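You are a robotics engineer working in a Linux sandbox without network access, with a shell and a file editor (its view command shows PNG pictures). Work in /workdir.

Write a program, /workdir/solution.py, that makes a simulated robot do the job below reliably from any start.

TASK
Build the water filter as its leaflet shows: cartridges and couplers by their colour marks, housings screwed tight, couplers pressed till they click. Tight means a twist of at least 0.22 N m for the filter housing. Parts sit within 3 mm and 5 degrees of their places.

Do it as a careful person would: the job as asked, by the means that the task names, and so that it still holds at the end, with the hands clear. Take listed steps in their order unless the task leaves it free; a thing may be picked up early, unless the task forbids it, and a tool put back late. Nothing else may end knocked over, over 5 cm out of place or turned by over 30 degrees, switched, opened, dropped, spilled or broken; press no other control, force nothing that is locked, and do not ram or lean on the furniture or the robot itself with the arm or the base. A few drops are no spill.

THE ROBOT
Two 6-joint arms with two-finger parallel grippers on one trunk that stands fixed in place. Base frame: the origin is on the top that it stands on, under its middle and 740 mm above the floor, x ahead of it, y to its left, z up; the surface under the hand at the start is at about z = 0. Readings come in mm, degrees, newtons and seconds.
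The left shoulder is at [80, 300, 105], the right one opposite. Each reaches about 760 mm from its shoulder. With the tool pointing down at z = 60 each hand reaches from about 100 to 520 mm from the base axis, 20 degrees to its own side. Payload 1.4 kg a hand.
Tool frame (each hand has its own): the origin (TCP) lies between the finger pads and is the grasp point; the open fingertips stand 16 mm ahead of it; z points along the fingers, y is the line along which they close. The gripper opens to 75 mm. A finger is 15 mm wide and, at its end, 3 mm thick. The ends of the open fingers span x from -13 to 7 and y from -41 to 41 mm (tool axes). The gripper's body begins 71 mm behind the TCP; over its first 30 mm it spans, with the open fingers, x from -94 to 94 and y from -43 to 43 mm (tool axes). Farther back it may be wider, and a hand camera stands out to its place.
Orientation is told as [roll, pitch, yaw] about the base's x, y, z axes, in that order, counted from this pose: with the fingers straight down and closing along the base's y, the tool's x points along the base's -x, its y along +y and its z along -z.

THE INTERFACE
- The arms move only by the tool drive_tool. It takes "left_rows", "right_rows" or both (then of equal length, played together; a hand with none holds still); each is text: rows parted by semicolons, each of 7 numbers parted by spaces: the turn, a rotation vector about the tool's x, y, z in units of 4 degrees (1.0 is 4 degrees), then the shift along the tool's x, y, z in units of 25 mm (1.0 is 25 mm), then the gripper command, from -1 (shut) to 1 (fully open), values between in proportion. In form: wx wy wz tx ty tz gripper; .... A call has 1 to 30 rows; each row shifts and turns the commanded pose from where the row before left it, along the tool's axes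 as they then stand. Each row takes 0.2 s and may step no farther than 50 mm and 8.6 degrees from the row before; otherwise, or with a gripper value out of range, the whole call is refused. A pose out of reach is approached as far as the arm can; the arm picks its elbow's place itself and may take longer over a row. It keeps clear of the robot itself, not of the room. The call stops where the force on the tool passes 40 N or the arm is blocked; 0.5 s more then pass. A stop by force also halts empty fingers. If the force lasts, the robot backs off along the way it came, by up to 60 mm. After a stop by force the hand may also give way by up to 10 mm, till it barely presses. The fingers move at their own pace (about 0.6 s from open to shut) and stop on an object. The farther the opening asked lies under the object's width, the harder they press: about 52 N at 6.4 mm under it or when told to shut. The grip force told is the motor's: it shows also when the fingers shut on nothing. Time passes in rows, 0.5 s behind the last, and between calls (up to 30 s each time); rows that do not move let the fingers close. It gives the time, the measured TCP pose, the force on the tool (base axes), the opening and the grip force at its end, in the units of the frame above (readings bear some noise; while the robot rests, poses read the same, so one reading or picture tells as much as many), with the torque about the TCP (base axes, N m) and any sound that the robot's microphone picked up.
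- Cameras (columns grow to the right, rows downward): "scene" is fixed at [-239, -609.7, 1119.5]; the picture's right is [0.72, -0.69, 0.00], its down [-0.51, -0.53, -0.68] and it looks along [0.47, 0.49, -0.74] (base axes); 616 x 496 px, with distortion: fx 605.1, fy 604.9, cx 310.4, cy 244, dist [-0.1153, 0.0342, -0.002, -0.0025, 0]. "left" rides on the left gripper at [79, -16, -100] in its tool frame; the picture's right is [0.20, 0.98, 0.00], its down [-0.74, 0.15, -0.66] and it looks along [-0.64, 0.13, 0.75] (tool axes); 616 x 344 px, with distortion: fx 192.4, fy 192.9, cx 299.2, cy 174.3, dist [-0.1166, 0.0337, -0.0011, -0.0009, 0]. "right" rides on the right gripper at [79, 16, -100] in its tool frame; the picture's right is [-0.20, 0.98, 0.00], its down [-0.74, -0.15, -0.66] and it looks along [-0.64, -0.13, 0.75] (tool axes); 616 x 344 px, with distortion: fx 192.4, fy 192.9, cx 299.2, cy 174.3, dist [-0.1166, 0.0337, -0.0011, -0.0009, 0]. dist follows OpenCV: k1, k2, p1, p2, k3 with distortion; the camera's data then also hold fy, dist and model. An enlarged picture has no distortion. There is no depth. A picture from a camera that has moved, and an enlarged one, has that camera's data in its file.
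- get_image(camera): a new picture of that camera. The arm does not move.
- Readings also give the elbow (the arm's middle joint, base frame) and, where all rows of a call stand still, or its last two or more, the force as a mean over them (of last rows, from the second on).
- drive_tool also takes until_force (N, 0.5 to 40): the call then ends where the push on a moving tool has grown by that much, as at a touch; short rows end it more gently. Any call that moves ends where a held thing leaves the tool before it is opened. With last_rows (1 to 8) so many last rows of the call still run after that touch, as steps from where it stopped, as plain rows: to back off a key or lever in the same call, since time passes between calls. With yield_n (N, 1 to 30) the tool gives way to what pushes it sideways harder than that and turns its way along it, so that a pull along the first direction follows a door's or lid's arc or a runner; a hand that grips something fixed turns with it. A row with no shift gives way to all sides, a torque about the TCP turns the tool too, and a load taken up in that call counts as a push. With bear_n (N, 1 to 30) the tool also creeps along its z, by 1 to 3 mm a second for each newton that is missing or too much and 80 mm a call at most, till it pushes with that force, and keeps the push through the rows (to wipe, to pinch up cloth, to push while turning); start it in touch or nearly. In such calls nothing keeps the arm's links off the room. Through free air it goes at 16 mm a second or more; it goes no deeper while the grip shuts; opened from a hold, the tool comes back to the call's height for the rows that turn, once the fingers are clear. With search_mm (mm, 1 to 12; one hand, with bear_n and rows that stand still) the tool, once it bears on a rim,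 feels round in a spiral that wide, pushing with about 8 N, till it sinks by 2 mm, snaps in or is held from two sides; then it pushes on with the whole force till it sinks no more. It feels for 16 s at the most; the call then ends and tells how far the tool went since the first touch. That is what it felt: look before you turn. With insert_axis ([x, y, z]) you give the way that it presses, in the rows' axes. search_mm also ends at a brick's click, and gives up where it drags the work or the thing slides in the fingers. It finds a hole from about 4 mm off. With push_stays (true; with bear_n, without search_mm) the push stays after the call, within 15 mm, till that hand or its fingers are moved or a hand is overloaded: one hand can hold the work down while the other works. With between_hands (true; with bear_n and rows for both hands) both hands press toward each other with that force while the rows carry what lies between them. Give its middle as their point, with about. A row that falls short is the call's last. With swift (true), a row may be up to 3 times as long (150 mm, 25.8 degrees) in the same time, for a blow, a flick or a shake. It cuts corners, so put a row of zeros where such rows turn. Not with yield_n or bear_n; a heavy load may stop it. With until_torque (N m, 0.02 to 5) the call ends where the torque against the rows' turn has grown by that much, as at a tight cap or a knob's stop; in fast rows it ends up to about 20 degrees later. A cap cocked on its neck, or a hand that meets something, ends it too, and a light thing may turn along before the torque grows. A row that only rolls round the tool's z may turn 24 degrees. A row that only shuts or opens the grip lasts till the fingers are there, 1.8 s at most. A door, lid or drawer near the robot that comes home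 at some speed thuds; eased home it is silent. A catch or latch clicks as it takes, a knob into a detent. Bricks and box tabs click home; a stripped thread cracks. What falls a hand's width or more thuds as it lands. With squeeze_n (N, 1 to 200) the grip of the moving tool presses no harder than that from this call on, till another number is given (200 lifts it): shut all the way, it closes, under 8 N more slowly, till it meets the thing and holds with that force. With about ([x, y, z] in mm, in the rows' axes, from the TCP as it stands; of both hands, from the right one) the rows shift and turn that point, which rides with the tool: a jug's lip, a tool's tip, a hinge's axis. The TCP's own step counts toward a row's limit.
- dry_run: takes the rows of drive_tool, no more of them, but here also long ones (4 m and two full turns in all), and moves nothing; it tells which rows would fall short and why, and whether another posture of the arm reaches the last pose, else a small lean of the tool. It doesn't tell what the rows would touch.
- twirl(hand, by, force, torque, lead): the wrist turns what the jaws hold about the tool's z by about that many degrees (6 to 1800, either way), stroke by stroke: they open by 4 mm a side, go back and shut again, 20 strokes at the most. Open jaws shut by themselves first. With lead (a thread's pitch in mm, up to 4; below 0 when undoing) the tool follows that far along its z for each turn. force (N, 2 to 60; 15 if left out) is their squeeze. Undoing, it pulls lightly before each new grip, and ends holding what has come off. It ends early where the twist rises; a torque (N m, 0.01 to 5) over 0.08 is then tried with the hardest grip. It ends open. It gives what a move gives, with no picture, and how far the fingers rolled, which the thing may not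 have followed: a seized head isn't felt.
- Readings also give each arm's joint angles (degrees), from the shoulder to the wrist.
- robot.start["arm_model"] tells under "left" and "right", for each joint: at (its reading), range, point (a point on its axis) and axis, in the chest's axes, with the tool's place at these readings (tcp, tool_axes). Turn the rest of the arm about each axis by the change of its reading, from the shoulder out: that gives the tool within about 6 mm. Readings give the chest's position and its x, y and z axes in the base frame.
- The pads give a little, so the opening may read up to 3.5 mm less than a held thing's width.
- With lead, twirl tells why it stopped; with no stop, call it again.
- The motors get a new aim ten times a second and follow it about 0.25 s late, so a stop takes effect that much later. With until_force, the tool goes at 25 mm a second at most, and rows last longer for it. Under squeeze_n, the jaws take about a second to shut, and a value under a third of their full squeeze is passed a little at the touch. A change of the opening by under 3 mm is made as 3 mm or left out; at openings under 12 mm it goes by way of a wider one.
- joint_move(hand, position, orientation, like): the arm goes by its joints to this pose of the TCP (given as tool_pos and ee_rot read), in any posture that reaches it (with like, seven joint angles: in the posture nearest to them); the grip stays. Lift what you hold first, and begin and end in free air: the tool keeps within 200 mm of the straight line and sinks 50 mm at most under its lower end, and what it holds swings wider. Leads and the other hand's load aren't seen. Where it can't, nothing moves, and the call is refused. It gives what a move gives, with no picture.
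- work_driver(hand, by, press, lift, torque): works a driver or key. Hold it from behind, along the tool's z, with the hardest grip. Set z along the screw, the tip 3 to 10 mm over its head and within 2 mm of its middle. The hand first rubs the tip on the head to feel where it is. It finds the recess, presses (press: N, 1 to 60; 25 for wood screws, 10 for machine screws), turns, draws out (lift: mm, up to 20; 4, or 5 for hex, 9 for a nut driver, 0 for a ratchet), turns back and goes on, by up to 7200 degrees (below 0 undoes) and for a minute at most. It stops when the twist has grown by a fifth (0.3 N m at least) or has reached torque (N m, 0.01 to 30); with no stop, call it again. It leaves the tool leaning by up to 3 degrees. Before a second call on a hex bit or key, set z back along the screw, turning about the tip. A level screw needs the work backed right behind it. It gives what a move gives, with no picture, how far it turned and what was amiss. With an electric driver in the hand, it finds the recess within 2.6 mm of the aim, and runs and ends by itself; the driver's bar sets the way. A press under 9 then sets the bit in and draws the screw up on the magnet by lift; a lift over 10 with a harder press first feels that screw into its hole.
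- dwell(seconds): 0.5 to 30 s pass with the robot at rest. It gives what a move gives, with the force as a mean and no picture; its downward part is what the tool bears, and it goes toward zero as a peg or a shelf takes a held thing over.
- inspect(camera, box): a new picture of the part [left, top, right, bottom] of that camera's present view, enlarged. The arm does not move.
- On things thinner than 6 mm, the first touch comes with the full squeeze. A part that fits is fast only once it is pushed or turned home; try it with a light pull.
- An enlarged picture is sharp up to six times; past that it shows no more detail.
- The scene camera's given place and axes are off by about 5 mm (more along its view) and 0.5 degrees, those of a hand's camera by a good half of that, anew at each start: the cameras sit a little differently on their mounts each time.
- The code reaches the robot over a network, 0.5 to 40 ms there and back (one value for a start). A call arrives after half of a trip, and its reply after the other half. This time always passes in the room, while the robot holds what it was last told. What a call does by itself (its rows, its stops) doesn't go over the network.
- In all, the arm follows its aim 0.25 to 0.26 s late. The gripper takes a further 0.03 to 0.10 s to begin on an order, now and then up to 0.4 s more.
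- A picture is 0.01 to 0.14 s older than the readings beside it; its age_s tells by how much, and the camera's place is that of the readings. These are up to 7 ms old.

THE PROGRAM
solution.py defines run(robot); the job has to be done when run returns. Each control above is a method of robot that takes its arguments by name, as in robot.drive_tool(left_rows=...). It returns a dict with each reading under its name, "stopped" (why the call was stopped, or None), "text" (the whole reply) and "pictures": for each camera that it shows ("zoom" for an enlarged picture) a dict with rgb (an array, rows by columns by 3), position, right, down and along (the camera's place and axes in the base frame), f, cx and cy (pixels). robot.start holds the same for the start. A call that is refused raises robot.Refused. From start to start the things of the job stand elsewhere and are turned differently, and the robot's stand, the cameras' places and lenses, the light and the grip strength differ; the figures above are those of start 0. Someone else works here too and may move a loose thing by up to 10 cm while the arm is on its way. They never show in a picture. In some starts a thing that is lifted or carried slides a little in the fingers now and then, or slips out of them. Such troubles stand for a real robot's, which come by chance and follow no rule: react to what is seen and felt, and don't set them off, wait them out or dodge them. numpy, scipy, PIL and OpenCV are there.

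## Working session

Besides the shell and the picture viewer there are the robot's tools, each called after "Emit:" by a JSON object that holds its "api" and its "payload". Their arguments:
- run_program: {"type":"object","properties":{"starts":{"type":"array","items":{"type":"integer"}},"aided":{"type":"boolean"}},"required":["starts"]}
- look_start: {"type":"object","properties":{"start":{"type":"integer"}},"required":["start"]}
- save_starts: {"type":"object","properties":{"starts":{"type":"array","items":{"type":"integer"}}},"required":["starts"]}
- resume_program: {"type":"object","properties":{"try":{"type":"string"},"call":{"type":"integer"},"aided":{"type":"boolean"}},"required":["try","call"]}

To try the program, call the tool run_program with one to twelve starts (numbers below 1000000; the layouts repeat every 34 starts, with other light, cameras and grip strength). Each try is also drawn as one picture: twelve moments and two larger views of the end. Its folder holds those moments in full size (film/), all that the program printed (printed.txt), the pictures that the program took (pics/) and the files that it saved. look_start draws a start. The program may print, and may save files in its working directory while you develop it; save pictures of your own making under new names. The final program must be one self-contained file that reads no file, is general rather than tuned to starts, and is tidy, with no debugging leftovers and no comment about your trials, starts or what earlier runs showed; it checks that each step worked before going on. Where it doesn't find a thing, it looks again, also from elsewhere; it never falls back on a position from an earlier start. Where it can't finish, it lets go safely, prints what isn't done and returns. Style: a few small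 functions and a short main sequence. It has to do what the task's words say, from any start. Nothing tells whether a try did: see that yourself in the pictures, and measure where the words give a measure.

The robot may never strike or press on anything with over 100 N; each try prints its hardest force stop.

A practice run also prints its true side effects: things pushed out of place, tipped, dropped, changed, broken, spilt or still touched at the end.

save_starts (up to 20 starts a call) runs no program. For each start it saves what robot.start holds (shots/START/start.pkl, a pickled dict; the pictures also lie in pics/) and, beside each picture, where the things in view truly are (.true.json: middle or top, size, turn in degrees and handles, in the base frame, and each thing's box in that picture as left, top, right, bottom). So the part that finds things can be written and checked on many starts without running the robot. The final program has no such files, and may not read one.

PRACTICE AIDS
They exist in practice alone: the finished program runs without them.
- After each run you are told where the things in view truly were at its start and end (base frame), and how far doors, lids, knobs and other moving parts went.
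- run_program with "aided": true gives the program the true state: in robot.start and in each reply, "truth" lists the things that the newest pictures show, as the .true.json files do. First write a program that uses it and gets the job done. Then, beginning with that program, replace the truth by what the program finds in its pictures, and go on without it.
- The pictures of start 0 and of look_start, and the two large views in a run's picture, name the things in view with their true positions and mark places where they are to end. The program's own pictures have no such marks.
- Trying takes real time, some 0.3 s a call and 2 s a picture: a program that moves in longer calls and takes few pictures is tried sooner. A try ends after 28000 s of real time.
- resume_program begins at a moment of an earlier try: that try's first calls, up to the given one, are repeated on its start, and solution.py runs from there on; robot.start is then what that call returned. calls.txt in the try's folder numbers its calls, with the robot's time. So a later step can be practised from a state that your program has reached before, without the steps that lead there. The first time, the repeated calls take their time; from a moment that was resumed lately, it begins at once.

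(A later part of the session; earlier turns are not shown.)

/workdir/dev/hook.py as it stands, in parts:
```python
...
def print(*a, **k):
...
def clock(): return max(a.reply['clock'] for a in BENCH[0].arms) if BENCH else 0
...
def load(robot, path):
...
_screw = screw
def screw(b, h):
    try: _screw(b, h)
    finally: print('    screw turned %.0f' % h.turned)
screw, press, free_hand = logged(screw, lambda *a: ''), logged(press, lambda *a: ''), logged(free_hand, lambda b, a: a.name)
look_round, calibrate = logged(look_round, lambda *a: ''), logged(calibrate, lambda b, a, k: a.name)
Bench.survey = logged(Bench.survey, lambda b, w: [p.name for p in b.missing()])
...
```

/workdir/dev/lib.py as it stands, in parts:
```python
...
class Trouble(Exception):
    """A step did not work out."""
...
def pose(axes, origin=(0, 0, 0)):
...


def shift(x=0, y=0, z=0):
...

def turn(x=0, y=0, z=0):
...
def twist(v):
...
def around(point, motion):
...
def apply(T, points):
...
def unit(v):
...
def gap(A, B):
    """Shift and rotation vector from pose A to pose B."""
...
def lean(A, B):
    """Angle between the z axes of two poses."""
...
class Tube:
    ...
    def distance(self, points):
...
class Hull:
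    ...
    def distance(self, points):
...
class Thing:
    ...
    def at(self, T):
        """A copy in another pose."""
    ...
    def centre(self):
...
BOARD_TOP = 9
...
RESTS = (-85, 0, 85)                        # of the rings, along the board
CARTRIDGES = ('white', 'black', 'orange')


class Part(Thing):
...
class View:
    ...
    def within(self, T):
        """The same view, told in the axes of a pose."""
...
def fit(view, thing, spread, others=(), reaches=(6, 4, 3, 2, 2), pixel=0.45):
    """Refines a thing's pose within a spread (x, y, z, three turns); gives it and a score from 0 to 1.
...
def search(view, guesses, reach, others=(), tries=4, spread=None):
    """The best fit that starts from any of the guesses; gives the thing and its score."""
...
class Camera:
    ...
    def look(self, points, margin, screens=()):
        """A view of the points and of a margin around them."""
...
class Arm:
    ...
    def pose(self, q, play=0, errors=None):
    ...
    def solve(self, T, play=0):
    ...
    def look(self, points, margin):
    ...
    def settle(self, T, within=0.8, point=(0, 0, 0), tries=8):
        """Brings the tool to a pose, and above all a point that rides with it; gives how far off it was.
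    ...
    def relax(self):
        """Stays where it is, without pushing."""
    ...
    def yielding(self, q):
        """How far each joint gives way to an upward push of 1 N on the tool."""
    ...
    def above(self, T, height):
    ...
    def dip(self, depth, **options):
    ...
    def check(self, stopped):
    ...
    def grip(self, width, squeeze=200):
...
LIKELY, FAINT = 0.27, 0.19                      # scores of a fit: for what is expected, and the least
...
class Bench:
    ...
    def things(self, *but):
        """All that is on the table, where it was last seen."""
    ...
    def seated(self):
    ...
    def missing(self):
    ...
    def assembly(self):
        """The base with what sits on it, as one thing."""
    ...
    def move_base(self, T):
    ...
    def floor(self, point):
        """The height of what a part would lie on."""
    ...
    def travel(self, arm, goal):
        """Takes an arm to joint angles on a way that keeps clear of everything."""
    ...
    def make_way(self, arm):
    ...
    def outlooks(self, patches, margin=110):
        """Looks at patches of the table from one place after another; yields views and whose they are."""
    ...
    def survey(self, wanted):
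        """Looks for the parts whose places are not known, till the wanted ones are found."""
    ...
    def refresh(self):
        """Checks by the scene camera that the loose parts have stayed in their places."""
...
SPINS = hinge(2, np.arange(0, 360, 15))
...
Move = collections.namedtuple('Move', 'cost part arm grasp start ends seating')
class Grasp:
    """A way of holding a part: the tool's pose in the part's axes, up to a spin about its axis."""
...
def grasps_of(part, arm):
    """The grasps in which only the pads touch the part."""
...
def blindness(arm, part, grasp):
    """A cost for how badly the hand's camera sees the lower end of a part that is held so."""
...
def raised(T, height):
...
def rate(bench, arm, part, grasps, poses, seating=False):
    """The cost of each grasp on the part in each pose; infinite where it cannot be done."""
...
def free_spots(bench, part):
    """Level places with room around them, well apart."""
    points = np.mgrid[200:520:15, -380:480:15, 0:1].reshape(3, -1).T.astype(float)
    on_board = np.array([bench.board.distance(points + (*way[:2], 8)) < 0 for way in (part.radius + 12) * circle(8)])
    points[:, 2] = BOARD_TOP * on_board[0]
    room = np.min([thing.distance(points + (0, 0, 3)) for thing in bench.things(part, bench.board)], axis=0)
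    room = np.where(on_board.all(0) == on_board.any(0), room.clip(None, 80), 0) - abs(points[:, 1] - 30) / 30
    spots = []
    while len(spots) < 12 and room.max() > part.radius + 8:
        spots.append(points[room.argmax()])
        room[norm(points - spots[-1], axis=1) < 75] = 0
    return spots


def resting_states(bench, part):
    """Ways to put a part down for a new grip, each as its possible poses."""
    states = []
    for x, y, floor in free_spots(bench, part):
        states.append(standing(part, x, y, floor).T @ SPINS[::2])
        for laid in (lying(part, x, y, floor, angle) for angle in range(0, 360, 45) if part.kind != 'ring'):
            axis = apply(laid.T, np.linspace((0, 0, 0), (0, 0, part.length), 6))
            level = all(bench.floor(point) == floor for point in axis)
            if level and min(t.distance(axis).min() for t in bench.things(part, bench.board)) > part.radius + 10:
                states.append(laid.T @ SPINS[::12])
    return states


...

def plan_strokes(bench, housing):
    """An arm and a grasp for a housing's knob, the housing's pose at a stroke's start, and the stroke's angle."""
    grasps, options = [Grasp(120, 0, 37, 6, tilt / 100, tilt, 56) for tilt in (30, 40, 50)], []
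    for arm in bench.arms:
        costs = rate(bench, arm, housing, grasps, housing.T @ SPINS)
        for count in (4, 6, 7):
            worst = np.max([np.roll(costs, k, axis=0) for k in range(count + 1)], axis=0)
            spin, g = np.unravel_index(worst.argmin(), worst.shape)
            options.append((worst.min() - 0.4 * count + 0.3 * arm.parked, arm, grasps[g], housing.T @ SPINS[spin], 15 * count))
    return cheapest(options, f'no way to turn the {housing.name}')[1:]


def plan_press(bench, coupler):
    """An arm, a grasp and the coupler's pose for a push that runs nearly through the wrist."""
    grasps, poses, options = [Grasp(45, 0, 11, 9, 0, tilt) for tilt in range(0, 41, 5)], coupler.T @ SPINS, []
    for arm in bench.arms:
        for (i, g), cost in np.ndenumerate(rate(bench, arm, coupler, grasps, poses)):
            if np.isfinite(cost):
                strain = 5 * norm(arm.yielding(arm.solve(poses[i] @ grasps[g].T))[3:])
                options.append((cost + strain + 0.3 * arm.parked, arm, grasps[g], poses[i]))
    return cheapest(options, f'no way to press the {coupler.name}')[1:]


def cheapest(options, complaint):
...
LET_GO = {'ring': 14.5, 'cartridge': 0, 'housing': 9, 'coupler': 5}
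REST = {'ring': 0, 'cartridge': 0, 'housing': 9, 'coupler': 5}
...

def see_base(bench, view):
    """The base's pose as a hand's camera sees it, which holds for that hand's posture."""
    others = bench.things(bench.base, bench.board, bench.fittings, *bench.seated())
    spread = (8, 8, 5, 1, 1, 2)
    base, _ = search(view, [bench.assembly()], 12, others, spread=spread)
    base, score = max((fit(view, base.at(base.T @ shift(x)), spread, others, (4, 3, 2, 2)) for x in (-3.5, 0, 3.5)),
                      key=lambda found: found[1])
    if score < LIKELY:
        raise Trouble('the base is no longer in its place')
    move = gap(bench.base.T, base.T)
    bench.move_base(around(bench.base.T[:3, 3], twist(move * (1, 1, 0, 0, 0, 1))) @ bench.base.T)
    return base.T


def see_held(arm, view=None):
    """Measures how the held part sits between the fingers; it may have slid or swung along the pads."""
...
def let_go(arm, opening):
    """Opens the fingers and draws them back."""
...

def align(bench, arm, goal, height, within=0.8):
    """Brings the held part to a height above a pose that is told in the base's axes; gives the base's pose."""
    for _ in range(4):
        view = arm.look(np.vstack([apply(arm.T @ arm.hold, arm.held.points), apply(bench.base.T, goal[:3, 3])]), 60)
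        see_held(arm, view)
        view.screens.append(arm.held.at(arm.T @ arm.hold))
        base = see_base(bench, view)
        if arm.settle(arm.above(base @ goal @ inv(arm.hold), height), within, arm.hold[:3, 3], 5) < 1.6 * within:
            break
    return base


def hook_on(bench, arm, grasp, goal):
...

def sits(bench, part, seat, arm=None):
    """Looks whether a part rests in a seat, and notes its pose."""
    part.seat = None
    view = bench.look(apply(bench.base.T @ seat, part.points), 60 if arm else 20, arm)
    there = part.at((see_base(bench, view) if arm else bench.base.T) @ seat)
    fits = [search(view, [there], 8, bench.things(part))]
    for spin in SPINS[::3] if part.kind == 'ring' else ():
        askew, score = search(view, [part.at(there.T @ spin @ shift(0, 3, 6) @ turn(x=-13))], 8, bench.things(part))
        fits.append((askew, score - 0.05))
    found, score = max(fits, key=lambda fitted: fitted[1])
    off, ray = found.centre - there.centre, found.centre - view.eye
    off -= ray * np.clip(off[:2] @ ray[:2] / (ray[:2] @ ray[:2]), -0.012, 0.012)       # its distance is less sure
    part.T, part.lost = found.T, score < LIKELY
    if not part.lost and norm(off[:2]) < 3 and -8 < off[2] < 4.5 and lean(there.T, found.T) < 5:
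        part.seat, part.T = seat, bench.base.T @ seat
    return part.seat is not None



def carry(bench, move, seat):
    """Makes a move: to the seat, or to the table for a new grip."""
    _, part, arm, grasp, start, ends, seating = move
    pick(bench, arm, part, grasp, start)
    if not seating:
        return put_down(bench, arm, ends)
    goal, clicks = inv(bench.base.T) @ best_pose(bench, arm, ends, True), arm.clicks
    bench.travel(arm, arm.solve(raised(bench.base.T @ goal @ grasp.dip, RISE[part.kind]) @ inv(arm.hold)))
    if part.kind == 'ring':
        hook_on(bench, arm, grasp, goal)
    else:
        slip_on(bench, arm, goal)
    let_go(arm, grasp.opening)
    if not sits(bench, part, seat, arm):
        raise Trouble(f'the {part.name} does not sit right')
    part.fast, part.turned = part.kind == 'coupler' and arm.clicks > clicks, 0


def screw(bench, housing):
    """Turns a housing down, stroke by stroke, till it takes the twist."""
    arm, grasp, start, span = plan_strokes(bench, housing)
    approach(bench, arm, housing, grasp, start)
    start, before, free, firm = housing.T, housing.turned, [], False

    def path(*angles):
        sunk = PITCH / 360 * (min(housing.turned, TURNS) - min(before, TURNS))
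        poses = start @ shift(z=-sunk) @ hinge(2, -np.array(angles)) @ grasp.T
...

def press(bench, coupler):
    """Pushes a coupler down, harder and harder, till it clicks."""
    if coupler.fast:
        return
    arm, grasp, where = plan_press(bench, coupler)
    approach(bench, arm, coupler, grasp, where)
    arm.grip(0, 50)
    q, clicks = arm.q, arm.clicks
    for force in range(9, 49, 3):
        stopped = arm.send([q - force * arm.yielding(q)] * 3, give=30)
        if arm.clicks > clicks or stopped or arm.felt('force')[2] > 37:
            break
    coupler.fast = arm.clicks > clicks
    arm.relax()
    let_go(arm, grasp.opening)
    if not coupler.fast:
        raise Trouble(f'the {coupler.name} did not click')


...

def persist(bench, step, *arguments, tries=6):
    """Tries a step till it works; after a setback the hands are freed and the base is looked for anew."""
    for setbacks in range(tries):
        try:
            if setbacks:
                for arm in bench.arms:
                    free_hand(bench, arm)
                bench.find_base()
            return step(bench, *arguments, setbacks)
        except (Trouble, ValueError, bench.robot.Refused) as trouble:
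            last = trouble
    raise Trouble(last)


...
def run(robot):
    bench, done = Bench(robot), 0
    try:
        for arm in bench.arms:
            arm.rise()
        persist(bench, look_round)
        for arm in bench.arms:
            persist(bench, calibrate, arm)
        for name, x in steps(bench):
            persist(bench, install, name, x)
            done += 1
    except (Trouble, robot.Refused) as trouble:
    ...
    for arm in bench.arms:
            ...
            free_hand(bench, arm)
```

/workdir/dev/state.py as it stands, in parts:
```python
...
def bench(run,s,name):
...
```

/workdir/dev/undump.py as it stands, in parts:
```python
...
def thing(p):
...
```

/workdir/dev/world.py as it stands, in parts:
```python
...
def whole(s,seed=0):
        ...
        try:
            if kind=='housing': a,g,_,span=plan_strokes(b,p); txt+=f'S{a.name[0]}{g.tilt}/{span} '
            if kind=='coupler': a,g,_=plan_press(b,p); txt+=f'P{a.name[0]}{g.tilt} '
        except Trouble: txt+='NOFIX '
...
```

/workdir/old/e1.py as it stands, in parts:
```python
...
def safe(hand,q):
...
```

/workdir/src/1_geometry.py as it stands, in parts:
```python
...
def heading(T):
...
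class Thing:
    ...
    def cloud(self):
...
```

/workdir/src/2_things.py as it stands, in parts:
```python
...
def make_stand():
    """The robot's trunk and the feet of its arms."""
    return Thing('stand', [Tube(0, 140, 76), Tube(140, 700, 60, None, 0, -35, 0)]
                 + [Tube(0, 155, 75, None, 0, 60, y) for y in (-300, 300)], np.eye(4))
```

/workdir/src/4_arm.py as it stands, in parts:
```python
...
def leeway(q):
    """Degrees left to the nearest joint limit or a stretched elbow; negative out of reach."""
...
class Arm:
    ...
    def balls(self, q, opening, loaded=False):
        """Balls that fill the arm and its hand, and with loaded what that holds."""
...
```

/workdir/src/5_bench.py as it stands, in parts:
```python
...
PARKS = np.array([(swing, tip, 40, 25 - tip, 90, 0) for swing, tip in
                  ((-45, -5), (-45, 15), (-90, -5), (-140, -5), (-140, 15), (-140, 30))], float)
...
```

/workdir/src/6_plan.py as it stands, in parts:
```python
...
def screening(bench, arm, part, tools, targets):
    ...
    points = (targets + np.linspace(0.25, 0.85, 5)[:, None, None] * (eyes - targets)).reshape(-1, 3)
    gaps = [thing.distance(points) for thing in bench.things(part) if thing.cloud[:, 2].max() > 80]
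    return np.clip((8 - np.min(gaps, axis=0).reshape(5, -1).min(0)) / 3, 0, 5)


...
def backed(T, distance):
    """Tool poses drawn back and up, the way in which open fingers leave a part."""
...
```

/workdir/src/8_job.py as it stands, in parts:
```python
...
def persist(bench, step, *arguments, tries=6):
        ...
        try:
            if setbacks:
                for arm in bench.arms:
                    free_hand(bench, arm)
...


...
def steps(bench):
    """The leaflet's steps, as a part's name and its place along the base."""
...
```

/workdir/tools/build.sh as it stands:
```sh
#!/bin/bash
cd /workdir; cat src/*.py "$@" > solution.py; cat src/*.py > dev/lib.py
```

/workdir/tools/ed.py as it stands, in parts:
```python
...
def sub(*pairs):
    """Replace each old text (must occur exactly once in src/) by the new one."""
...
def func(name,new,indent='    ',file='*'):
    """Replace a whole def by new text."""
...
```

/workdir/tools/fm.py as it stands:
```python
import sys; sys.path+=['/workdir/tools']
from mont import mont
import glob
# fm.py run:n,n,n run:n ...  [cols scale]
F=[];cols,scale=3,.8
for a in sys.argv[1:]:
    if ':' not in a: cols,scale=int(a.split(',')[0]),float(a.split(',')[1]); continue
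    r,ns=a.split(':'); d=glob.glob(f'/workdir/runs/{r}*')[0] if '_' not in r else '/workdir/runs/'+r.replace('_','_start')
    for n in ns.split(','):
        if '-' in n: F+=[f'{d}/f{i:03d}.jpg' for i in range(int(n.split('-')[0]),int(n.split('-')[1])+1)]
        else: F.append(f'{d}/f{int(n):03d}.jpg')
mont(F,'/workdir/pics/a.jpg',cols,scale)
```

```bash
cd /workdir && python3 - <<'E'
import sys; sys.path+=['tools']
from ed import *
sub("""    room = np.where(on_board.all(0) == on_board.any(0), room.clip(None, 80), 0)
    room -= (room > part.radius + 8) * abs(points[:, 1] - bench.board.centre[1]) / 3000 * (room - part.radius - 8) * 10 / 5
""","""    room = np.where(on_board.all(0) == on_board.any(0), room.clip(None, 80), 0)
    room -= abs(points[:, 1] - bench.board.centre[1]) / 30
""",
"CARTRIDGES = ('white', 'black', 'orange')\n","CARTRIDGES = ('white', 'black', 'orange')\nKINDS = ('ring', 'cartridge', 'housing', 'coupler')        # in the order of the leaflet\n",
"            if level and min(t.distance(axis).min() for t in bench.things(part, bench.board)) > part.radius + 10:\n",
"""            room = min(thing.distance(axis).min() for thing in bench.things(part, bench.board))
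            if level and room > part.radius + 10 and rolling_room(bench, laid) > 3 * part.radius:
""",
"def resting_states(bench, part):",'''def rolling_room(bench, part):
    """How far a part can roll before it leaves the board; the edge toward the robot counts as farther off."""
    if part.upright or bench.floor(part.centre) != BOARD_TOP:
        return np.inf
    ways = np.r_[-150:150:3]
    points = (part.centre + np.outer(ways, unit(np.cross(part.T[:3, 2], (0, 0, 1))))) * (1, 1, 0) + (0, 0, BOARD_TOP - 1)
    return (abs(ways) + 30 * (points[:, 0] < bench.board.centre[0] - 150))[bench.board.distance(points) > 0].min(initial=150)


def resting_states(bench, part):''')
func('plan','''
def plan(bench, part, seat, chance, direct=True):
    """The next move of a part toward its seat; chance is how much the choice may stray from the best."""
    stray = (chance > 0) * bench.random.uniform(-5, 5, 2)
    grasps = grasps_of(part, bench.arms[0], stray[0])
    flips = [np.eye(4), shift(z=part.length) @ turn(y=180)][:1 + (part.kind == 'cartridge' and not part.upright)]
    starts, ends = np.vstack([part.T @ flip @ turn(z=stray[1]) @ SPINS for flip in flips]), seat @ SPINS

    def table(poses, seating=False):
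        costs = np.stack([rate(bench, arm, part, grasps, poses, seating) for arm in bench.arms], 1)
        return costs + chance * bench.random.random(costs.shape[1:])

    picks = table(starts) + [[0.3 * arm.parked] for arm in bench.arms]
    puts = table(ends, True) + [blindness(bench.arms[0], part, grasp) for grasp in grasps]
    onward, targets = puts.min(0), [(ends, puts + (0 if direct else np.inf))]
    if (picks.min(0) + targets[0][1].min(0)).min() > 6 and (states := resting_states(bench, part)):
        tables = np.split(table(np.vstack(states)), np.cumsum([len(state) for state in states])[:-1])
        best = np.array([t.min(0) for t in tables])
        for _ in range(2):
            values = (best + onward).min((1, 2)) + 3
            onward = np.minimum(onward, (best + values[:, None, None]).min(0))
        targets += [(state, t + value) for state, t, value in zip(states, tables, values)]
    totals = picks.min(0) + np.array([costs.min(0) for _, costs in targets])
    t, a, g = np.unravel_index(totals.argmin(), totals.shape)
    return Move(totals.min(), part, bench.arms[a], grasps[g], starts[picks[:, a, g].argmin()], targets[t][0], t == 0)
''','')
func('plan_strokes','''
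def plan_strokes(bench, housing, chance):
    """An arm and a grasp for a housing's knob, the housing's pose at a stroke's start, and the stroke's angle."""
    grasps, options = [Grasp(120, 0, 37, 6, tilt / 100, tilt, 56) for tilt in (30, 40, 50)], []
    for arm in bench.arms:
        costs = rate(bench, arm, housing, grasps, housing.T @ SPINS)
        for count in (4, 6, 7):
            worst = np.max([np.roll(costs, k, axis=0) for k in range(count + 1)], axis=0)
            worst += chance * bench.random.random(worst.shape)
            spin, g = np.unravel_index(worst.argmin(), worst.shape)
            options.append((worst.min() - 0.4 * count + 0.3 * arm.parked, arm, grasps[g], housing.T @ SPINS[spin], 15 * count))
    return cheapest(options, f'no way to turn the {housing.name}')[1:]
''','')
func('plan_press','''
def plan_press(bench, coupler, chance):
    """An arm, a grasp and the coupler's pose for a push that runs nearly through the wrist."""
    grasps, poses, options = [Grasp(45, 0, 11, 9, 0, tilt) for tilt in range(0, 41, 5)], coupler.T @ SPINS, []
    for arm in bench.arms:
        costs = rate(bench, arm, coupler, grasps, poses) + 2 * chance * bench.random.random((len(poses), 1))
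        for i, g in np.argwhere(np.isfinite(costs)):
            strain = 5 * norm(arm.yielding(arm.solve(poses[i] @ grasps[g].T))[3:])
            options.append((costs[i, g] + strain + 0.3 * arm.parked, arm, grasps[g], poses[i]))
    return cheapest(options, f'no way to press the {coupler.name}')[1:]


def plan_pinch(bench, ring, seat):
    """An arm, a grasp and the seat's pose for one finger in the neck and one outside of a ring that hangs on it."""
    x, y = (inv(seat) @ ring.T)[:2, 3]
    inner, outer, options = 13, ring.radius + np.hypot(x, y) + 5, []
    for arm, side in itertools.product(bench.arms, (1, -1)):
        grasps = [Grasp(-0.5, side * (inner + outer) / 2, 8, 14.5, abs(tilt) / 20, tilt, outer - inner) for tilt in range(-20, 41, 10)]
        for askew in (-20, -10, 0, 10, 20):
            where = seat @ turn(z=np.degrees(np.arctan2(y, x)) - 90 * side + askew)
            costs = rate(bench, arm, ring, grasps, raised(where, 22)[None])[0] + abs(askew) / 10
            options += [(cost, arm, grasp, where) for cost, grasp in zip(costs, grasps)]
    return cheapest(options, 'no way to reach the ring')[1:]
''','')
func('see_base','''
def see_base(bench, view):
    """The base's pose as a camera sees it; for a hand's camera it holds in that hand's posture."""
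    others = bench.things(bench.base, bench.board, bench.fittings, *bench.seated())
    whole, spread = bench.assembly(), (8, 8, 5, 1, 1, 2)
    starts = search(view, [whole], 12, others, spread=spread)[0], fit(view, whole, spread, others)[0]
    base, score = max((fit(view, start.at(start.T @ shift(x)), spread, others, (4, 3, 2, 2))
                       for start in starts for x in (-3.5, 0, 3.5)), key=lambda found: found[1])
    if score < LIKELY:
        raise Trouble('the base is no longer in its place')
    move = gap(bench.base.T, base.T)
    bench.move_base(around(bench.base.T[:3, 3], twist(move * (1, 1, 0, 0, 0, 1))) @ bench.base.T)
    return base.T
''','')
func('align','''
def align(bench, arm, goal, height, within=0.8):
    """Brings the held part to a height above a pose that is told in the base's axes; gives the base's pose."""
    for bound in within * np.array([1.6, 1.6, 1.6, 2, 2.5, 3.5]):
        view = arm.look(np.vstack([apply(arm.T @ arm.hold, arm.held.points), apply(bench.base.T, goal[:3, 3])]), 60)
        see_held(arm, view)
        view.screens.append(arm.held.at(arm.T @ arm.hold))
        base = see_base(bench, view)
        if arm.settle(arm.above(base @ goal @ inv(arm.hold), height), within, arm.hold[:3, 3], 5) < bound:
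            return base
    raise Trouble(f'the {arm.held.name} cannot be lined up')
''','')
func('sits','''
def sits(bench, part, seat, arm=None):
    """Looks whether a part rests in a seat, and notes its pose."""
    before, part.T, part.seat = part.T, None, None
    view = bench.look(apply(bench.base.T @ seat, part.points), 60, arm)
    view = view.within(see_base(bench, view) @ inv(bench.base.T))
    there, others = part.at(bench.base.T @ seat), bench.things()
    guesses = [there] + [part.at(before)] * (before is not None)
    if part.kind == 'ring':
        guesses += [part.at(there.T @ spin @ shift(0, y, 6.5) @ turn(x=-15)) for spin in SPINS[::2] for y in (4, 14, 24)]
    home, score = fit(view, there, (1.5, 1.5, 0.3 if part.kind == 'ring' else 3, 0.5, 0.5, 1), others)
    found, score = max((home, score + 0.05), search(view, guesses, 8, others, 6, (8, 8, 2, 3, 3, 1)), key=lambda fitted: fitted[1])
    off, ray = found.centre - there.centre, found.centre - view.eye
    off -= ray * np.clip(off[:2] @ ray[:2] / (ray[:2] @ ray[:2]), -0.012, 0.012)       # its distance is less sure
    part.T, part.lost = found.T, score < LIKELY + 0.05
    if not part.lost and norm(off[:2]) < 3 and -8 < off[2] < 4.5 and lean(there.T, found.T) < 5:
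        part.seat, part.T = seat, there.T
    return part.seat is not None


def tuck_in(bench, ring, seat):
    """Pinches the low side of a ring that hangs askew to the neck, so that its high side slips over."""
    arm, grasp, where = plan_pinch(bench, ring, bench.base.T @ seat)
    goal, arm.width = inv(bench.base.T) @ where @ grasp.T, grasp.opening
    bench.make_way(arm)
    bench.travel(arm, arm.solve(raised(bench.base.T @ goal, 40)))
    for _ in range(2):
        arm.settle(arm.above(see_base(bench, arm.look(ring.cloud, 60)) @ goal, 22), 1.2, tries=4)
    arm.check(arm.dip(23))
    arm.grip(0, 15)
    arm.relax()
    let_go(arm, 18)
    if not sits(bench, ring, seat, arm):
        raise Trouble('the ring does not sit right')
''','')
func('install','''
def examine(bench, part, seat):
    """Looks at a seat from one place after another, till it is clear how a part lies there."""
    for _, arm in bench.outlooks([apply(bench.base.T @ seat, part.points)], 60):
        with contextlib.suppress(Trouble):
            if sits(bench, part, seat, arm) or arm and not part.lost:
                return


def secure(bench, chance):
    """A housing that lies near the board's edge would roll off at the first jolt: it is put somewhere safe."""
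    lying_about = [part for part in bench.parts if part.kind == 'housing' and not part.lost]
    room, housing = min(((rolling_room(bench, part), part) for part in lying_about), key=lambda pair: pair[0], default=(np.inf, None))
    if room < 75:
        move = plan(bench, housing, bench.base.T @ shift(z=LET_GO['housing']), chance, direct=False)
        if np.isfinite(move.cost):
            carry(bench, move, None)


def install(bench, name, x, chance):
    """Gets a part of that name into its place along the base."""
    parts = [part for part in bench.parts if part.name == name]
    kind = parts[0].kind
    seat = shift(x, 0, REST[kind])

    def away(part):
        return 40 if part.T is None else norm((part.T - bench.base.T @ seat)[:2, 3])

    if chance and away(nearest := min(parts, key=away)) < 45 and not nearest.fast:
        examine(bench, nearest, seat)
    for _ in range(4):
        if part := next((p for p in parts if p.seat is not None and p.seat[0, 3] == x), None):
            return {'housing': screw, 'coupler': press}[kind](bench, part, chance) if kind in ('housing', 'coupler') else None
        choice = [part for part in parts if not part.lost and away(part) < 45]
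        if choice and kind == 'ring' and away(choice[0]) < 22:
            return tuck_in(bench, choice[0], seat)
        if not choice:
            bench.refresh()
            if bench.missing():
                bench.survey([part for part in parts if part.lost])
            choice = [part for part in parts if part.seat is None and not part.lost]
            if any(away(part) < 45 for part in choice):
                raise Trouble(f'a {name} lies at that place already')
        moves = [plan(bench, part, bench.base.T @ shift(x, 0, LET_GO[kind]), chance) for part in choice]
        carry(bench, cheapest(moves, f'no {name} can be found and brought to its place'), seat)
    raise Trouble(f'the {name} could not be gripped so that it goes on')
''','')
sub("def screw(bench, housing):","def screw(bench, housing, chance):","plan_strokes(bench, housing)\n    approach","plan_strokes(bench, housing, chance)\n    approach",
"def press(bench, coupler):","def press(bench, coupler, chance):","= plan_press(bench, coupler)","= plan_press(bench, coupler, chance)",
"""            persist(bench, calibrate, arm)
""","""            persist(bench, calibrate, arm)
        with contextlib.suppress(Trouble):
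            persist(bench, secure, tries=3)
""","def persist(bench, step, *arguments, tries=6):","def persist(bench, step, *arguments, tries=8):")
E
sed -i 's/^def screw(b, h):/def screw(b, h, c):/; s/try: _screw(b, h)/try: _screw(b, h, c)/' dev/hook.py
sed -i "s/^look_round, calibrate = /secure, tuck_in, examine = (logged(f, lambda *a: '') for f in (secure, tuck_in, examine))\nlook_round, calibrate = /" dev/hook.py
sed -i "s/plan_strokes(b,p)/plan_strokes(b,p,0)/; s/plan_press(b,p)/plan_press(b,p,0)/" dev/world.py
sed -i "s/^KINDS={/PROTO={/; s/KINDS\[/PROTO[/g" dev/undump.py
tools/build.sh dev/hook.py; python3 -m pyflakes dev/lib.py 2>&1 | head
```

```text
python3.13: No module named pyflakes
```

```bash
cd /workdir && python3 - <<'E'
import sys; sys.path+=['tools']
from ed import *
sub("before, part.T, part.seat = part.T, None, None\n","before, part.T, part.seat, part.lost = part.T, None, None, True\n",
"""    gaps = [thing.distance(points) for thing in bench.things(part) if thing.cloud[:, 2].max() > 80]
    return np.clip((8 - np.min(gaps, axis=0).reshape(5, -1).min(0)) / 3, 0, 5)""",
"""    gaps = [np.where(thing.distance(targets) > 0, thing.distance(points).reshape(5, -1).min(0), np.inf)
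            for thing in bench.things(part) if thing.cloud[:, 2].max() > 80]
    return np.clip((8 - np.min(gaps, axis=0)) / 3, 0, 5)""",
"            if setbacks:\n                for arm","            if setbacks or any(arm.held for arm in bench.arms):\n                for arm")
E
tools/build.sh dev/hook.py; cat > dev/world2.py <<'E'
from state import *
import time
def whole(run,s):
    b=bench(run,s,'s01'); out=[]; t0=time.time()
    for a in b.arms: a.q=a.aim=PARKS[0]; a.T=a.pose(a.q); a.parked=True
    def do(m):
        p=m.part; c=rate(b,m.arm,p,[m.grasp],m.ends,m.seating)[:,0]; p.T=m.ends[c.argmin()]
        return f"{m.arm.name[0]}{m.grasp.T[2,3]:.0f}/{m.grasp.tilt}({m.cost:.0f}){'' if m.seating else ('U' if p.upright else 'L')+'%d,%d'%tuple(p.centre[:2])} "
    room,h=min(((rolling_room(b,p),p) for p in b.parts if p.kind=='housing' and not p.lost),key=lambda x:x[0])
    if room<75:
        m=plan(b,h,b.base.T@shift(z=9),0,False); out.append(f'SEC{room}:'+(do(m) if np.isfinite(m.cost) else 'FAIL '))
    for name,x in steps(b):
        parts=[p for p in b.parts if p.name==name and p.seat is None and not p.lost]
        if not parts: out.append('LOST '); continue
        kind=parts[0].kind; txt=kind[:3]+':'
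        for k in range(4):
            try: m=cheapest([plan(b,p,b.base.T@shift(x,0,LET_GO[kind]),0) for p in parts],'')
            except Trouble: txt+='FAIL '; p=parts[0]; break
            p=m.part; txt+=do(m)
            if m.seating: break
        p.seat=shift(x,0,REST[kind]); p.T=b.base.T@p.seat
        try:
            if kind=='housing': a,g,_,span=plan_strokes(b,p,0); txt+=f'S{span} '
            if kind=='coupler': a,g,_=plan_press(b,p,0); txt+=f'P{a.name[0]}{g.tilt} '
        except Trouble: txt+='NOFIX '
        if kind!='ring' or 'FAIL' in txt or m.cost>5: out.append(txt[4:]+'| ')
    print(s,f'{time.time()-t0:.0f}s',''.join(out),flush=True)
for k in sys.argv[1:]:
    r,s=k.split('_'); whole(r,int(s))
E
cd dev; export OMP_NUM_THREADS=1; (python3 world2.py 045_{0,7,12,13,16,17,21,23} > /tmp/w1 2>&1 &  python3 world2.py 045_{26,30,31,33} 044_{1,2,3,5,6} > /tmp/w2 2>&1; wait); cat /tmp/w1 /tmp/w2
```

```text
0 20s SEC57:r91/100.0(7)L275,-425 l14/0.0(7) | l14/0.0(7) | l14/0.0(8) | l60/30.0(1) | l84/20.0(1) | l60/20.0(1) | l68/30.0(2) S90 | r94/60.0(5)U320,-155 l68/30.0(2) S90 | r63/130.0(8)L260,-200 r67/50.0(4) S90 | r47/70.0(6) Pl35 | l47/70.0(5) Pr30 | 
7 18s SEC24:r95/-60.0(6)U350,-440 l14/0.0(8) | l14/0.0(8) | r14/0.0(8) | LOST l84/20.0(1) | l60/30.0(1) | r68/40.0(3) S105 | r95/-70.0(3) S90 | r93/70.0(6)U470,-275 r68/30.0(2) S105 | r47/70.0(7) Pl30 | r52/40.0(1) Pr30 | 
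12 16s SEC72:r95/-60.0(5)U335,-320 r14/0.0(6) | r14/0.0(7) | r14/0.0(7) | l60/40.0(2) | r60/40.0(2) | l84/-70.0(1) | r68/30.0(2) S105 | r68/30.0(2) S105 | r92/90.0(5)L305,-350 r95/-70.0(2) S90 | r49/60.0(6) Pr35 | r52/-50.0(6)U455,-365 r51/50.0(1) Pl30 | 
13 18s l14/0.0(7) | l14/0.0(7) | r14/0.0(7) | l84/20.0(1) | l84/20.0(1) | l60/30.0(2) | r68/40.0(3) S105 | r95/-80.0(3) S90 | r91/100.0(6)L245,-170 l95/-70.0(2) S105 | l47/70.0(6) Pl35 | l42/100.0(8)L305,370 l49/60.0(3) Pr30 | 
16 27s r14/0.0(6) | r14/0.0(6) | r14/0.0(7) | l60/30.0(1) | l60/30.0(1) | LOST r95/-70.0(5)U290,-395 r68/30.0(2) S105 | r93/-110.0(6)L290,-395 r95/-70.0(3) S90 | r118/90.0(7)U455,-365 r68/30.0(2) S105 | r47/70.0(5) Pl30 | l52/-50.0(5)U230,130 r52/40.0(1) Pr35 | 
17 12s r14/0.0(8) | l14/0.0(8) | r14/0.0(8) | l60/30.0(1) | l84/20.0(1) | r84/20.0(1) | r95/-60.0(5) S105 | r95/-70.0(2) S90 | r67/50.0(3) S105 | r49/60.0(3) Pl30 | l49/60.0(5) Pr30 | 
21 21s SEC60:r118/90.0(8)U275,415 l14/0.0(8) | l14/0.0(8) | l15/20.0(10) | l60/30.0(1) | l84/20.0(1) | l60/30.0(1) | l68/30.0(2) S105 | l96/-40.0(6)U425,415 l68/30.0(2) S90 | r119/80.0(9)U500,-260 r67/50.0(3) S90 | l47/70.0(6) Pl35 | l49/60.0(6) Pr35 | 
23 24s r14/0.0(8) | l14/0.0(8) | r14/0.0(8) | l84/-70.0(1) | l60/30.0(1) | r60/40.0(2) | r93/80.0(6)U275,190 r68/30.0(2) S105 | r91/110.0(6)L305,-290 r95/-70.0(2) S90 | r118/90.0(9)U500,-290 r68/30.0(2) S90 | l44/-100.0(7)L245,340 l51/50.0(2) Pl35 | l49/60.0(4) Pr35 | 
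26 27s l14/0.0(6) | l14/0.0(6) | l14/0.0(7) | l84/-60.0(4) | l84/20.0(1) | l84/20.0(1) | l95/-70.0(6)U245,475 l68/30.0(2) S105 | r90/130.0(7)L290,-155 l95/-60.0(4) S105 | r90/130.0(5)L290,-155 l95/-70.0(2) S90 | r46/-90.0(7)L229,-95 l49/60.0(3) Pl35 | l47/70.0(7) Pr30 | 
30 16s SEC24:r69/-50.0(6)U440,-350 l14/0.0(8) | l14/0.0(8) | r14/0.0(8) | l60/30.0(1) | l84/20.0(1) | r60/30.0(2) | r68/40.0(2) S105 | r95/-70.0(3) S90 | r95/-60.0(4) S105 | l47/70.0(6) Pl30 | r44/-100.0(12)L230,-200 r51/50.0(2) Pr30 | 
31 13s SEC60:r94/50.0(5)U410,-335 l13/-10.0(8) | r14/0.0(8) | l14/0.0(8) | l60/30.0(1) | l60/40.0(3) | l84/20.0(1) | r68/40.0(2) S105 | r68/30.0(2) S90 | r95/-70.0(3) S90 | LOST l46/-90.0(7)L245,340 l51/50.0(2) Pl30 | 
33 19s SEC24:r118/90.0(8)U455,-140 l14/0.0(7) | l14/0.0(8) | l16/0.0(8) | l84/-60.0(4) | l84/20.0(1) | l84/20.0(1) | l68/30.0(2) S105 | l68/40.0(3) S105 | r95/-60.0(5)U365,-110 l68/30.0(2) S105 | r52/-50.0(5)U200,-50 r52/40.0(1) Pl35 | l49/60.0(4) Pl35 | 
1 13s r13/-10.0(9) | r14/0.0(8) | l14/0.0(8) | l60/30.0(1) | l60/40.0(2) | l60/30.0(1) | r68/40.0(2) S105 | r95/-60.0(4) S90 | r95/-70.0(3) S90 | r52/40.0(1) Pr35 | r47/70.0(6) Pl35 | 
2 27s SEC45:r95/-70.0(7)L350,-410 l14/0.0(8) | l16/0.0(8) | l14/0.0(8) | l84/20.0(1) | l84/20.0(1) | l60/30.0(1) | r68/-70.0(4) S90 | l96/-50.0(6)U335,460 l68/30.0(2) S90 | r91/100.0(6)L335,-215 r95/-70.0(2) S90 | l47/70.0(5) Pl35 | l12/-110.0(24)L245,460 l51/50.0(2) Pr30 | 
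3 20s SEC48:r96/-50.0(5)U350,-440 l14/0.0(8) | l14/0.0(8) | r14/0.0(7) | l60/30.0(1) | l84/20.0(1) | r60/30.0(1) | r68/40.0(2) S105 | r95/-70.0(2) S90 | r91/100.0(7)L275,-245 r67/50.0(3) S105 | r49/60.0(7) Pl35 | r47/70.0(9) Pr30 | 
5 20s SEC60:r96/-50.0(5)U470,-350 l14/0.0(8) | l14/0.0(8) | r14/0.0(7) | l84/20.0(1) | l84/20.0(1) | l60/30.0(2) | r68/30.0(2) S105 | r95/-70.0(2) S105 | r91/110.0(7)L335,-335 r67/50.0(3) S105 | l39/120.0(8)L320,340 l51/50.0(3) Pl30 | r44/-100.0(8)L245,-200 r51/50.0(2) Pr30 | 
6 13s l14/0.0(7) | l14/0.0(7) | r14/0.0(8) | l84/20.0(1) | l84/20.0(1) | l60/20.0(1) | r68/-70.0(3) S105 | l95/-60.0(5) S90 | r91/100.0(5)L275,-410 r95/-70.0(2) S105 | r47/70.0(5) Pl30 | LOST 
```

```bash
cd /workdir && grep "carry.*coupler" runs/044_start2/log.txt | cut -c1-150; cat > /tmp/a.py <<'E'
import sys; sys.path+=['/workdir/dev']
from state import *
for run,s,n,name in (('044',2,'s01','red coupler'),('044',2,'s11','red coupler')):
    b=bench(run,s,n); p=[p for p in b.parts if p.name==name][0]
    print(name,p.centre,p.T[:3,2],'floor',b.floor(p.centre),'board',b.board.centre,heading(b.board.T),'leaflet',b.leaflet.T[:3,3])
    G=grasps_of(p,b.arms[0]); P=p.T@SPINS
    for a in b.arms:
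        tools=P[:,None]@np.array([g.T for g in G])
        q=a.solve(np.array([tools,backed(tools,25),backed(tools,60),raised(tools,40)])); room=leeway(q).min(0)
        ok=(room>3)&(tools[...,2,2]<.1)&(abs(tools[...,2,1])<.55); out=[]; C=rate(b,a,p,G,P)
        for i,g in zip(*np.nonzero(ok)):
            B=a.balls(q[0,i,g],G[g].opening)
            d=[( (t.distance(B[:-5,:3])-B[:-5,3]).min(),t.name) for t in b.things(p)]+[((B[:,2]-B[:,3]).min(),'table')]
            out.append((float(round(min(d)[0],1)),min(d)[1],int(i),round(G[g].T[2,3]),int(G[g].tilt),round(room[i,g]),float(round(C[i,g],1))))
        print(a.name,ok.sum(),sorted(out)[::-1][:6])
E
python3 /tmp/a.py
```

```text
[1500s cpu94] carry blue coupler at [226. -33.  20.] up=False left h47 tilt 70 cost 3.7 seat
[1617s cpu100] carry red coupler at [191. 274.  11.] up=False left h11 tilt -120 cost 10.8 -> table [144. 175.  12.] up=False
[1683s cpu104] carry red coupler at [168. 175.  12.] up=False left h47 tilt 70 cost 4.6 seat
red coupler [193.52 274.03  11.17] [-0.96  0.01 -0.29] floor 0 board [380.83 125.01   4.5 ] -89.74731458444214 leaflet [558.53 137.4    4.43]
left 100 [(1.6, 'stand', 12, 11, -120, 11, 8.1), (0.6, 'board', 12, 10, -130, 5, 9.5), (-1.9, 'board', 11, 12, -110, 13, 12.2), (-3.5, 'board', 11, 11, -120, 8, inf), (-4.4, 'board', 13, 10, -130, 5, inf), (-4.7, 'table', 10, 15, -90, 13, inf)]
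right 58 [(-3.6, 'table', 22, 10, 110, 6, inf), (-5.9, 'board', 10, 14, -100, 17, inf), (-6.9, 'board', 10, 12, -110, 9, inf), (-8.0, 'table', 22, 39, 120, 4, inf), (-14.7, 'stand', 22, 12, 100, 10, inf), (-14.9, 'stand', 10, 44, -100, 20, inf)]
red coupler [191.78 273.86  11.18] [-0.96  0.02 -0.29] floor 0 board [380.83 125.01   4.5 ] -89.74731458444214 leaflet [558.53 137.4    4.43]
left 101 [(-0.9, 'stand', 12, 11, -120, 11, 10.4), (-1.9, 'board', 11, 12, -110, 13, 12.1), (-4.1, 'board', 13, 10, -130, 5, inf), (-4.7, 'table', 10, 15, -90, 13, inf), (-5.0, 'board', 14, 10, -130, 3, inf), (-5.1, 'board', 10, 12, -110, 7, inf)]
right 57 [(-3.6, 'table', 22, 10, 110, 6, inf), (-5.1, 'board', 10, 12, -110, 10, inf), (-6.2, 'stand', 10, 14, -100, 17, inf), (-8.1, 'table', 22, 39, 120, 5, inf), (-16.4, 'stand', 10, 44, -100, 21, inf), (-16.9, 'stand', 22, 12, 100, 11, inf)]
```

```bash
cd /workdir && sed -i 's/Tube(0, 140, 76), Tube(140, 700/Tube(0, 140, 72), Tube(140, 700/; s/Tube(0, 155, 75, None/Tube(0, 150, 70, None/' src/2_things.py && grep -h "state s0[23]" runs/045_start16/log.txt runs/045_start33/log.txt; cat > tools/rs.sh <<'E'
#!/bin/bash
# rs.sh run start state 'python body using b'
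cd /workdir; cat > dev/r1.py <<EOF

def run(robot):
    b = load(robot, '/workdir/runs/$1_start$2/$3.pkl')
    try:
$(echo "$4" | sed 's/^/        /')
    except Exception: print(traceback.format_exc()[-600:])
    print(f'[{clock():.0f}s] END')
EOF
tools/build.sh dev/hook.py dev/r1.py
t=$(grep "state $3 at" runs/$1_start$2/log.txt | sed 's/.* at //'); grep " $t s " runs/$1_start$2/calls.txt | tail -1
E
chmod +x tools/rs.sh; tools/rs.sh 045 16 s03 "install(b, 'black ring', -85, 1)"
```

```text
[349s cpu55] install black ring x=0 setbacks=1 state s02 at 349.0
[500s cpu81] install black ring x=0 setbacks=2 state s03 at 499.9
[387s cpu52] install black ring x=0 setbacks=1 state s02 at 387.0
[474s cpu61] install black ring x=0 setbacks=2 state s03 at 474.4
272 499.9 s inspect
```

```bash
cd /workdir && sed -n 100,150p runs/045_start16/log.txt | grep -vE "n25|n13|n1 s0.[4-9].*(cartr|hous|coupl)|(cartr|hous|coupl).* n1 s0.[4-9]" | cut -c1-150 | head -50; grep -n -E "carry|sits|state" runs/045_start16/log.txt | head -12 | cut -c1-130
```

```text
    sits black ring False
  f82 black ring n1 s0.84 at [254.4  -2.6  30.6] moved [-5.6  6.7  8.1] lean 0.5
  f83 black ring n1 s0.85 at [250.6 -87.5  31.2] moved [-6.1  8.1  8.7] lean 0.5
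[349s cpu56] survey ['black ring']
  f91 black ring n1 s0.83 at [ 245.2 -171.    32.1] moved [-3.   4.1  3.6] lean 0.4
[349s cpu77] carry black ring at [ 252. -181.   22.] up=True right h13 tilt -10 cost 6.7 seat
  f92 black ring n1 s0.80 at [ 252.2 -179.6   22.2] moved [ 0.4  1.2 -0.3] lean 0.1
     settle 15.5 0 miss [ 0.8  2.2 -3.6  0.2  0.5  0. ]
  f93 black ring n1 s0.76 at [ 253.  -180.5   22.1] moved [ 0.7 -0.9 -0.1] lean 0.1
     settle 7.1 4 miss [-1.1  0.7  4.  -0.2  0.5 -0.6]
  f94 held black ring s0.64 change [-3.8  1.3  2.3 -1.3 -2.1 -0.2] opening 1.6
  f95 held black ring s0.61 change [-3.4 -0.8  6.5 -1.3 -0.6 -0.3] opening 0.8
  f96 base s0.72 change [-0.8  0.8 -0.4 -0.3 -0.1  0. ]
     settle 4.0 5 miss [-0.  -0.4  0.6  0.2  2.3 -0.3]
  f97 held black ring s0.66 change [-0.1 -0.2  0.7 -0.3  0.  -0.1] opening 0.8
  f98 base s0.68 change [ 0.7 -1.4 -0.2 -0.3  0.  -0.1]
     settle 1.6 5 miss [-0.5 -0.2 -0.9  0.   1.9 -0.3]
  f99 held black ring s0.63 change [-0.5  0.2  0.7 -0.3  0.  -0.1] opening 0.8
  f100 base s0.68 change [ 0.4 -0.2  0.2 -0.4 -0.2  0.1]
     settle 1.3 5 miss [ 0.  -0.   0.8  0.5  1.7 -0.7]
  f101 held black ring s0.63 change [ 0.  -0.1  1.  -0.3  0.  -0.1] opening 0.8
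  f102 base s0.68 change [ 0.2 -0.3  1.  -0.3 -0.2 -0.2]
     settle 0.9 5 miss [-0.1  0.8  1.7  0.6  1.  -0.6]
     settle 2.8 2 miss [-1.8 -1.6 -0.1 -0.1  0.  -0.3]
  f103 base s0.72 change [-0.9  0.9  2.1 -0.1 -0.3  0.2]
  f104 black ring n1 s0.72 at [ 388.3 -100.2   53.4] moved [0.2 0.6 9.3] lean 0.9
  f105 black ring n1 s0.64 at [388.8 -99.4  54.8] moved [-2.6  1.5  4.7] lean 11.5
  f106 black ring n1 s0.74 at [388.8 -99.7  52.5] moved [-1.8 -1.2  2.4] lean 12.6
  f107 black ring n1 s0.77 at [388.3 -99.9  51. ] moved [ 0.1 -2.5  1. ] lean 13.2
  f108 black ring n1 s0.74 at [387.8 -99.8  52.4] moved [ 1.9 -1.5  2.4] lean 13.2
  f109 black ring n1 s0.61 at [387.6 -99.7  54.8] moved [2.8 0.9 4.8] lean 12.5
  f110 black ring n1 s0.47 at [ 388.1 -100.1   52.7] moved [2.4 2.9 2.7] lean 12.5
  f111 black ring n1 s0.44 at [ 388.3 -100.2   53. ] moved [0.3 3.9 2.9] lean 12.2
  f112 black ring n1 s0.51 at [388.4 -99.3  52.6] moved [-1.9  3.9  2.6] lean 11.8
    sits black ring False
[480s] TROUBLE in carry: Trouble the black ring does not sit right < carry
[480s cpu80] free_hand left
[480s cpu80] free_hand right
   relax free_hand t=480.0 p [404.9 -98.2 143.8] F [-1.2, 0.7, -5.7] M [0.1, 0.01, -0.06] open 13.8 0.2 lead [-0.17 -1.18 -2.13  1.12  0.69 -0.2 ]
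[500s cpu80] find_base 
  f113 base n34 s0.65 at [388.1 -99.7  37.9] moved [-12.4 -33.6   1. ] lean 0.9
  f114 base n1 s0.62 at [383.3 -94.7  42.9] moved [-4.8  5.   5. ] lean 0.8
[500s cpu81] install black ring x=0 setbacks=2 state s03 at 499.9
  f115 black ring n1 s0.27 at [387.6 -97.9  45. ] moved [-1.   2.6  3. ] lean 0.4
59:[279s cpu46] install black ring x=0 setbacks=0 state s01 at 279.2
77:[279s cpu53] carry black ring at [ 253. -182.   22.] up=True right h14 tilt 0 cost 6.0 seat
83:[326s] TROUBLE in carry: Trouble the black ring is not seen in the hand < see_held < see_held < pick < carry
90:[349s cpu55] install black ring x=0 setbacks=1 state s02 at 349.0
100:    sits black ring False
112:[349s cpu77] carry black ring at [ 252. -181.   22.] up=True right h13 tilt -10 cost 6.7 seat
141:    sits black ring False
142:[480s] TROUBLE in carry: Trouble the black ring does not sit right < carry
149:[500s cpu81] install black ring x=0 setbacks=2 state s03 at 499.9
159:    sits black ring False
170:[500s cpu85] carry black ring at [257. -96.  22.] up=True right h14 tilt 0 cost 8.3 seat
196:    sits black ring False
```

```bash
cd /workdir && tools/rs.sh 045 16 s03 "install(b, 'black ring', 0, 1)"
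```

```text
272 499.9 s inspect
```

Emit:
{"api": "resume_program", "payload": {"try": "045_start16", "call": 271}}

```text
start 16: the program ran to its end; ended at 590 s after 42 calls; force stops 0; side effects: none; picture: runs/047_start16/film.png
truly, at the start (base frame, mm): filter base middle [386.0, -93.0, 38.0], turned -92.0 degrees; seal ring middle [259.0, -4.0, 23.0], turned -92.0 degrees; sediment cartridge middle [350.0, 150.0, 57.0], turned -147.0 degrees; seal ring middle [256.0, -89.0, 23.0], turned -92.0 degrees; carbon cartridge middle [497.0, 252.0, 57.0], turned 11.0 degrees; seal ring middle [253.0, -174.0, 23.0], turned -92.0 degrees; resin cartridge middle [234.0, 158.0, 57.0], turned 170.0 degrees; filter housing middle [422.0, -373.0, 38.0], turned 34.0 degrees; filter housing middle [383.0, -506.0, 37.0], turned -21.0 degrees; filter housing middle [279.0, -316.0, 38.0], turned -1.0 degrees; inlet coupler middle [208.0, -249.0, 21.0], turned -100.0 degrees; outlet coupler middle [199.0, 38.0, 21.0], turned 40.0 degrees; water filter board middle [361.0, -92.0, 12.0], turned -92.0 degrees; water filter leaflet middle [649.0, -90.0, 133.0], turned -90.0 degrees
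truly, at the end (base frame, mm): filter base middle [386.0, -93.0, 38.0], turned -92.0 degrees; seal ring middle [259.0, -4.0, 23.0], turned -92.0 degrees; sediment cartridge middle [350.0, 150.0, 57.0], turned -147.0 degrees; seal ring middle [256.0, -89.0, 23.0], turned -92.0 degrees; carbon cartridge middle [497.0, 252.0, 57.0], turned 11.0 degrees; seal ring middle [386.0, -94.0, 43.0], turned 71.0 degrees; resin cartridge middle [234.0, 158.0, 57.0], turned 170.0 degrees; filter housing middle [422.0, -373.0, 38.0], turned 34.0 degrees; filter housing middle [383.0, -506.0, 37.0], turned -21.0 degrees; filter housing middle [279.0, -316.0, 38.0], turned -1.0 degrees; inlet coupler middle [209.0, -248.0, 21.0], turned -100.0 degrees; outlet coupler middle [199.0, 38.0, 21.0], turned 40.0 degrees; water filter board middle [361.0, -92.0, 12.0], turned -92.0 degrees; water filter leaflet middle [649.0, -90.0, 133.0], turned -90.0 degrees
```

```bash
cd /workdir && cut -c1-170 runs/047_start16/log.txt; ls runs/047_start16/f*.jpg | wc -l; python3 tools/fm.py 047_16:1-$(ls runs/047_start16/f*.jpg | wc -l) 3,0.7
```

```text
[500s cpu1] install black ring x=0 setbacks=1 state s01 at 499.9
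[500s cpu1] examine 
  f1 base s0.69 change [-11.2  12.4  13.    0.1   1.1   0.4]
  f2 black ring n38 s0.75 at [378.  -87.4  48.7] moved [0.6 0.8 6.7] lean 14.3
    sits black ring False
  f3 base s0.68 change [ 0.7 -0.8 12.   0.   1.  -0. ]
  f4 black ring n38 s0.75 at [378.7 -88.2  48.7] moved [0.6 0.7 6.7] lean 14.4
    sits black ring False
  f5 base s0.62 change [ 7.6 -8.9 -0.1 -0.   1.6 -0.5]
  f6 black ring n38 s0.67 at [386.1 -96.9  49. ] moved [0.4 1.  7. ] lean 14.5
    sits black ring False
[533s cpu4] tuck_in 
  f7 base s0.64 change [ 1.8 -1.2  0.5 -0.   0.5  0.1]
     settle 9.2 2 miss [-0.1 -0.1 -0.4  0.3  0.1  1.3]
  f8 base s0.63 change [-0.1 -0.4  2.2  0.2  0.4  0.1]
     settle 0.9 0 miss [ 0.2  0.2 -2.1  0.2  0.2  1.2]
   relax tuck_in t=584.4 p [392.9 -76.9  57.1] F [-3.5, -0.9, 5.7] M [0.1, -0.22, -0.32] open 8.6 29.4 lead [ 0.09  2.23 -0.28 -0.53 -0.09 -1.12]
  f9 base s0.65 change [-0.1 -0.1  0.3 -0.1  0.8 -0.1]
  f10 black ring n38 s0.46 at [ 387.4 -100.4   41.6] moved [ 0.  -0.8 -0.4] lean 1.1
    sits black ring True
[590s] END
10
```

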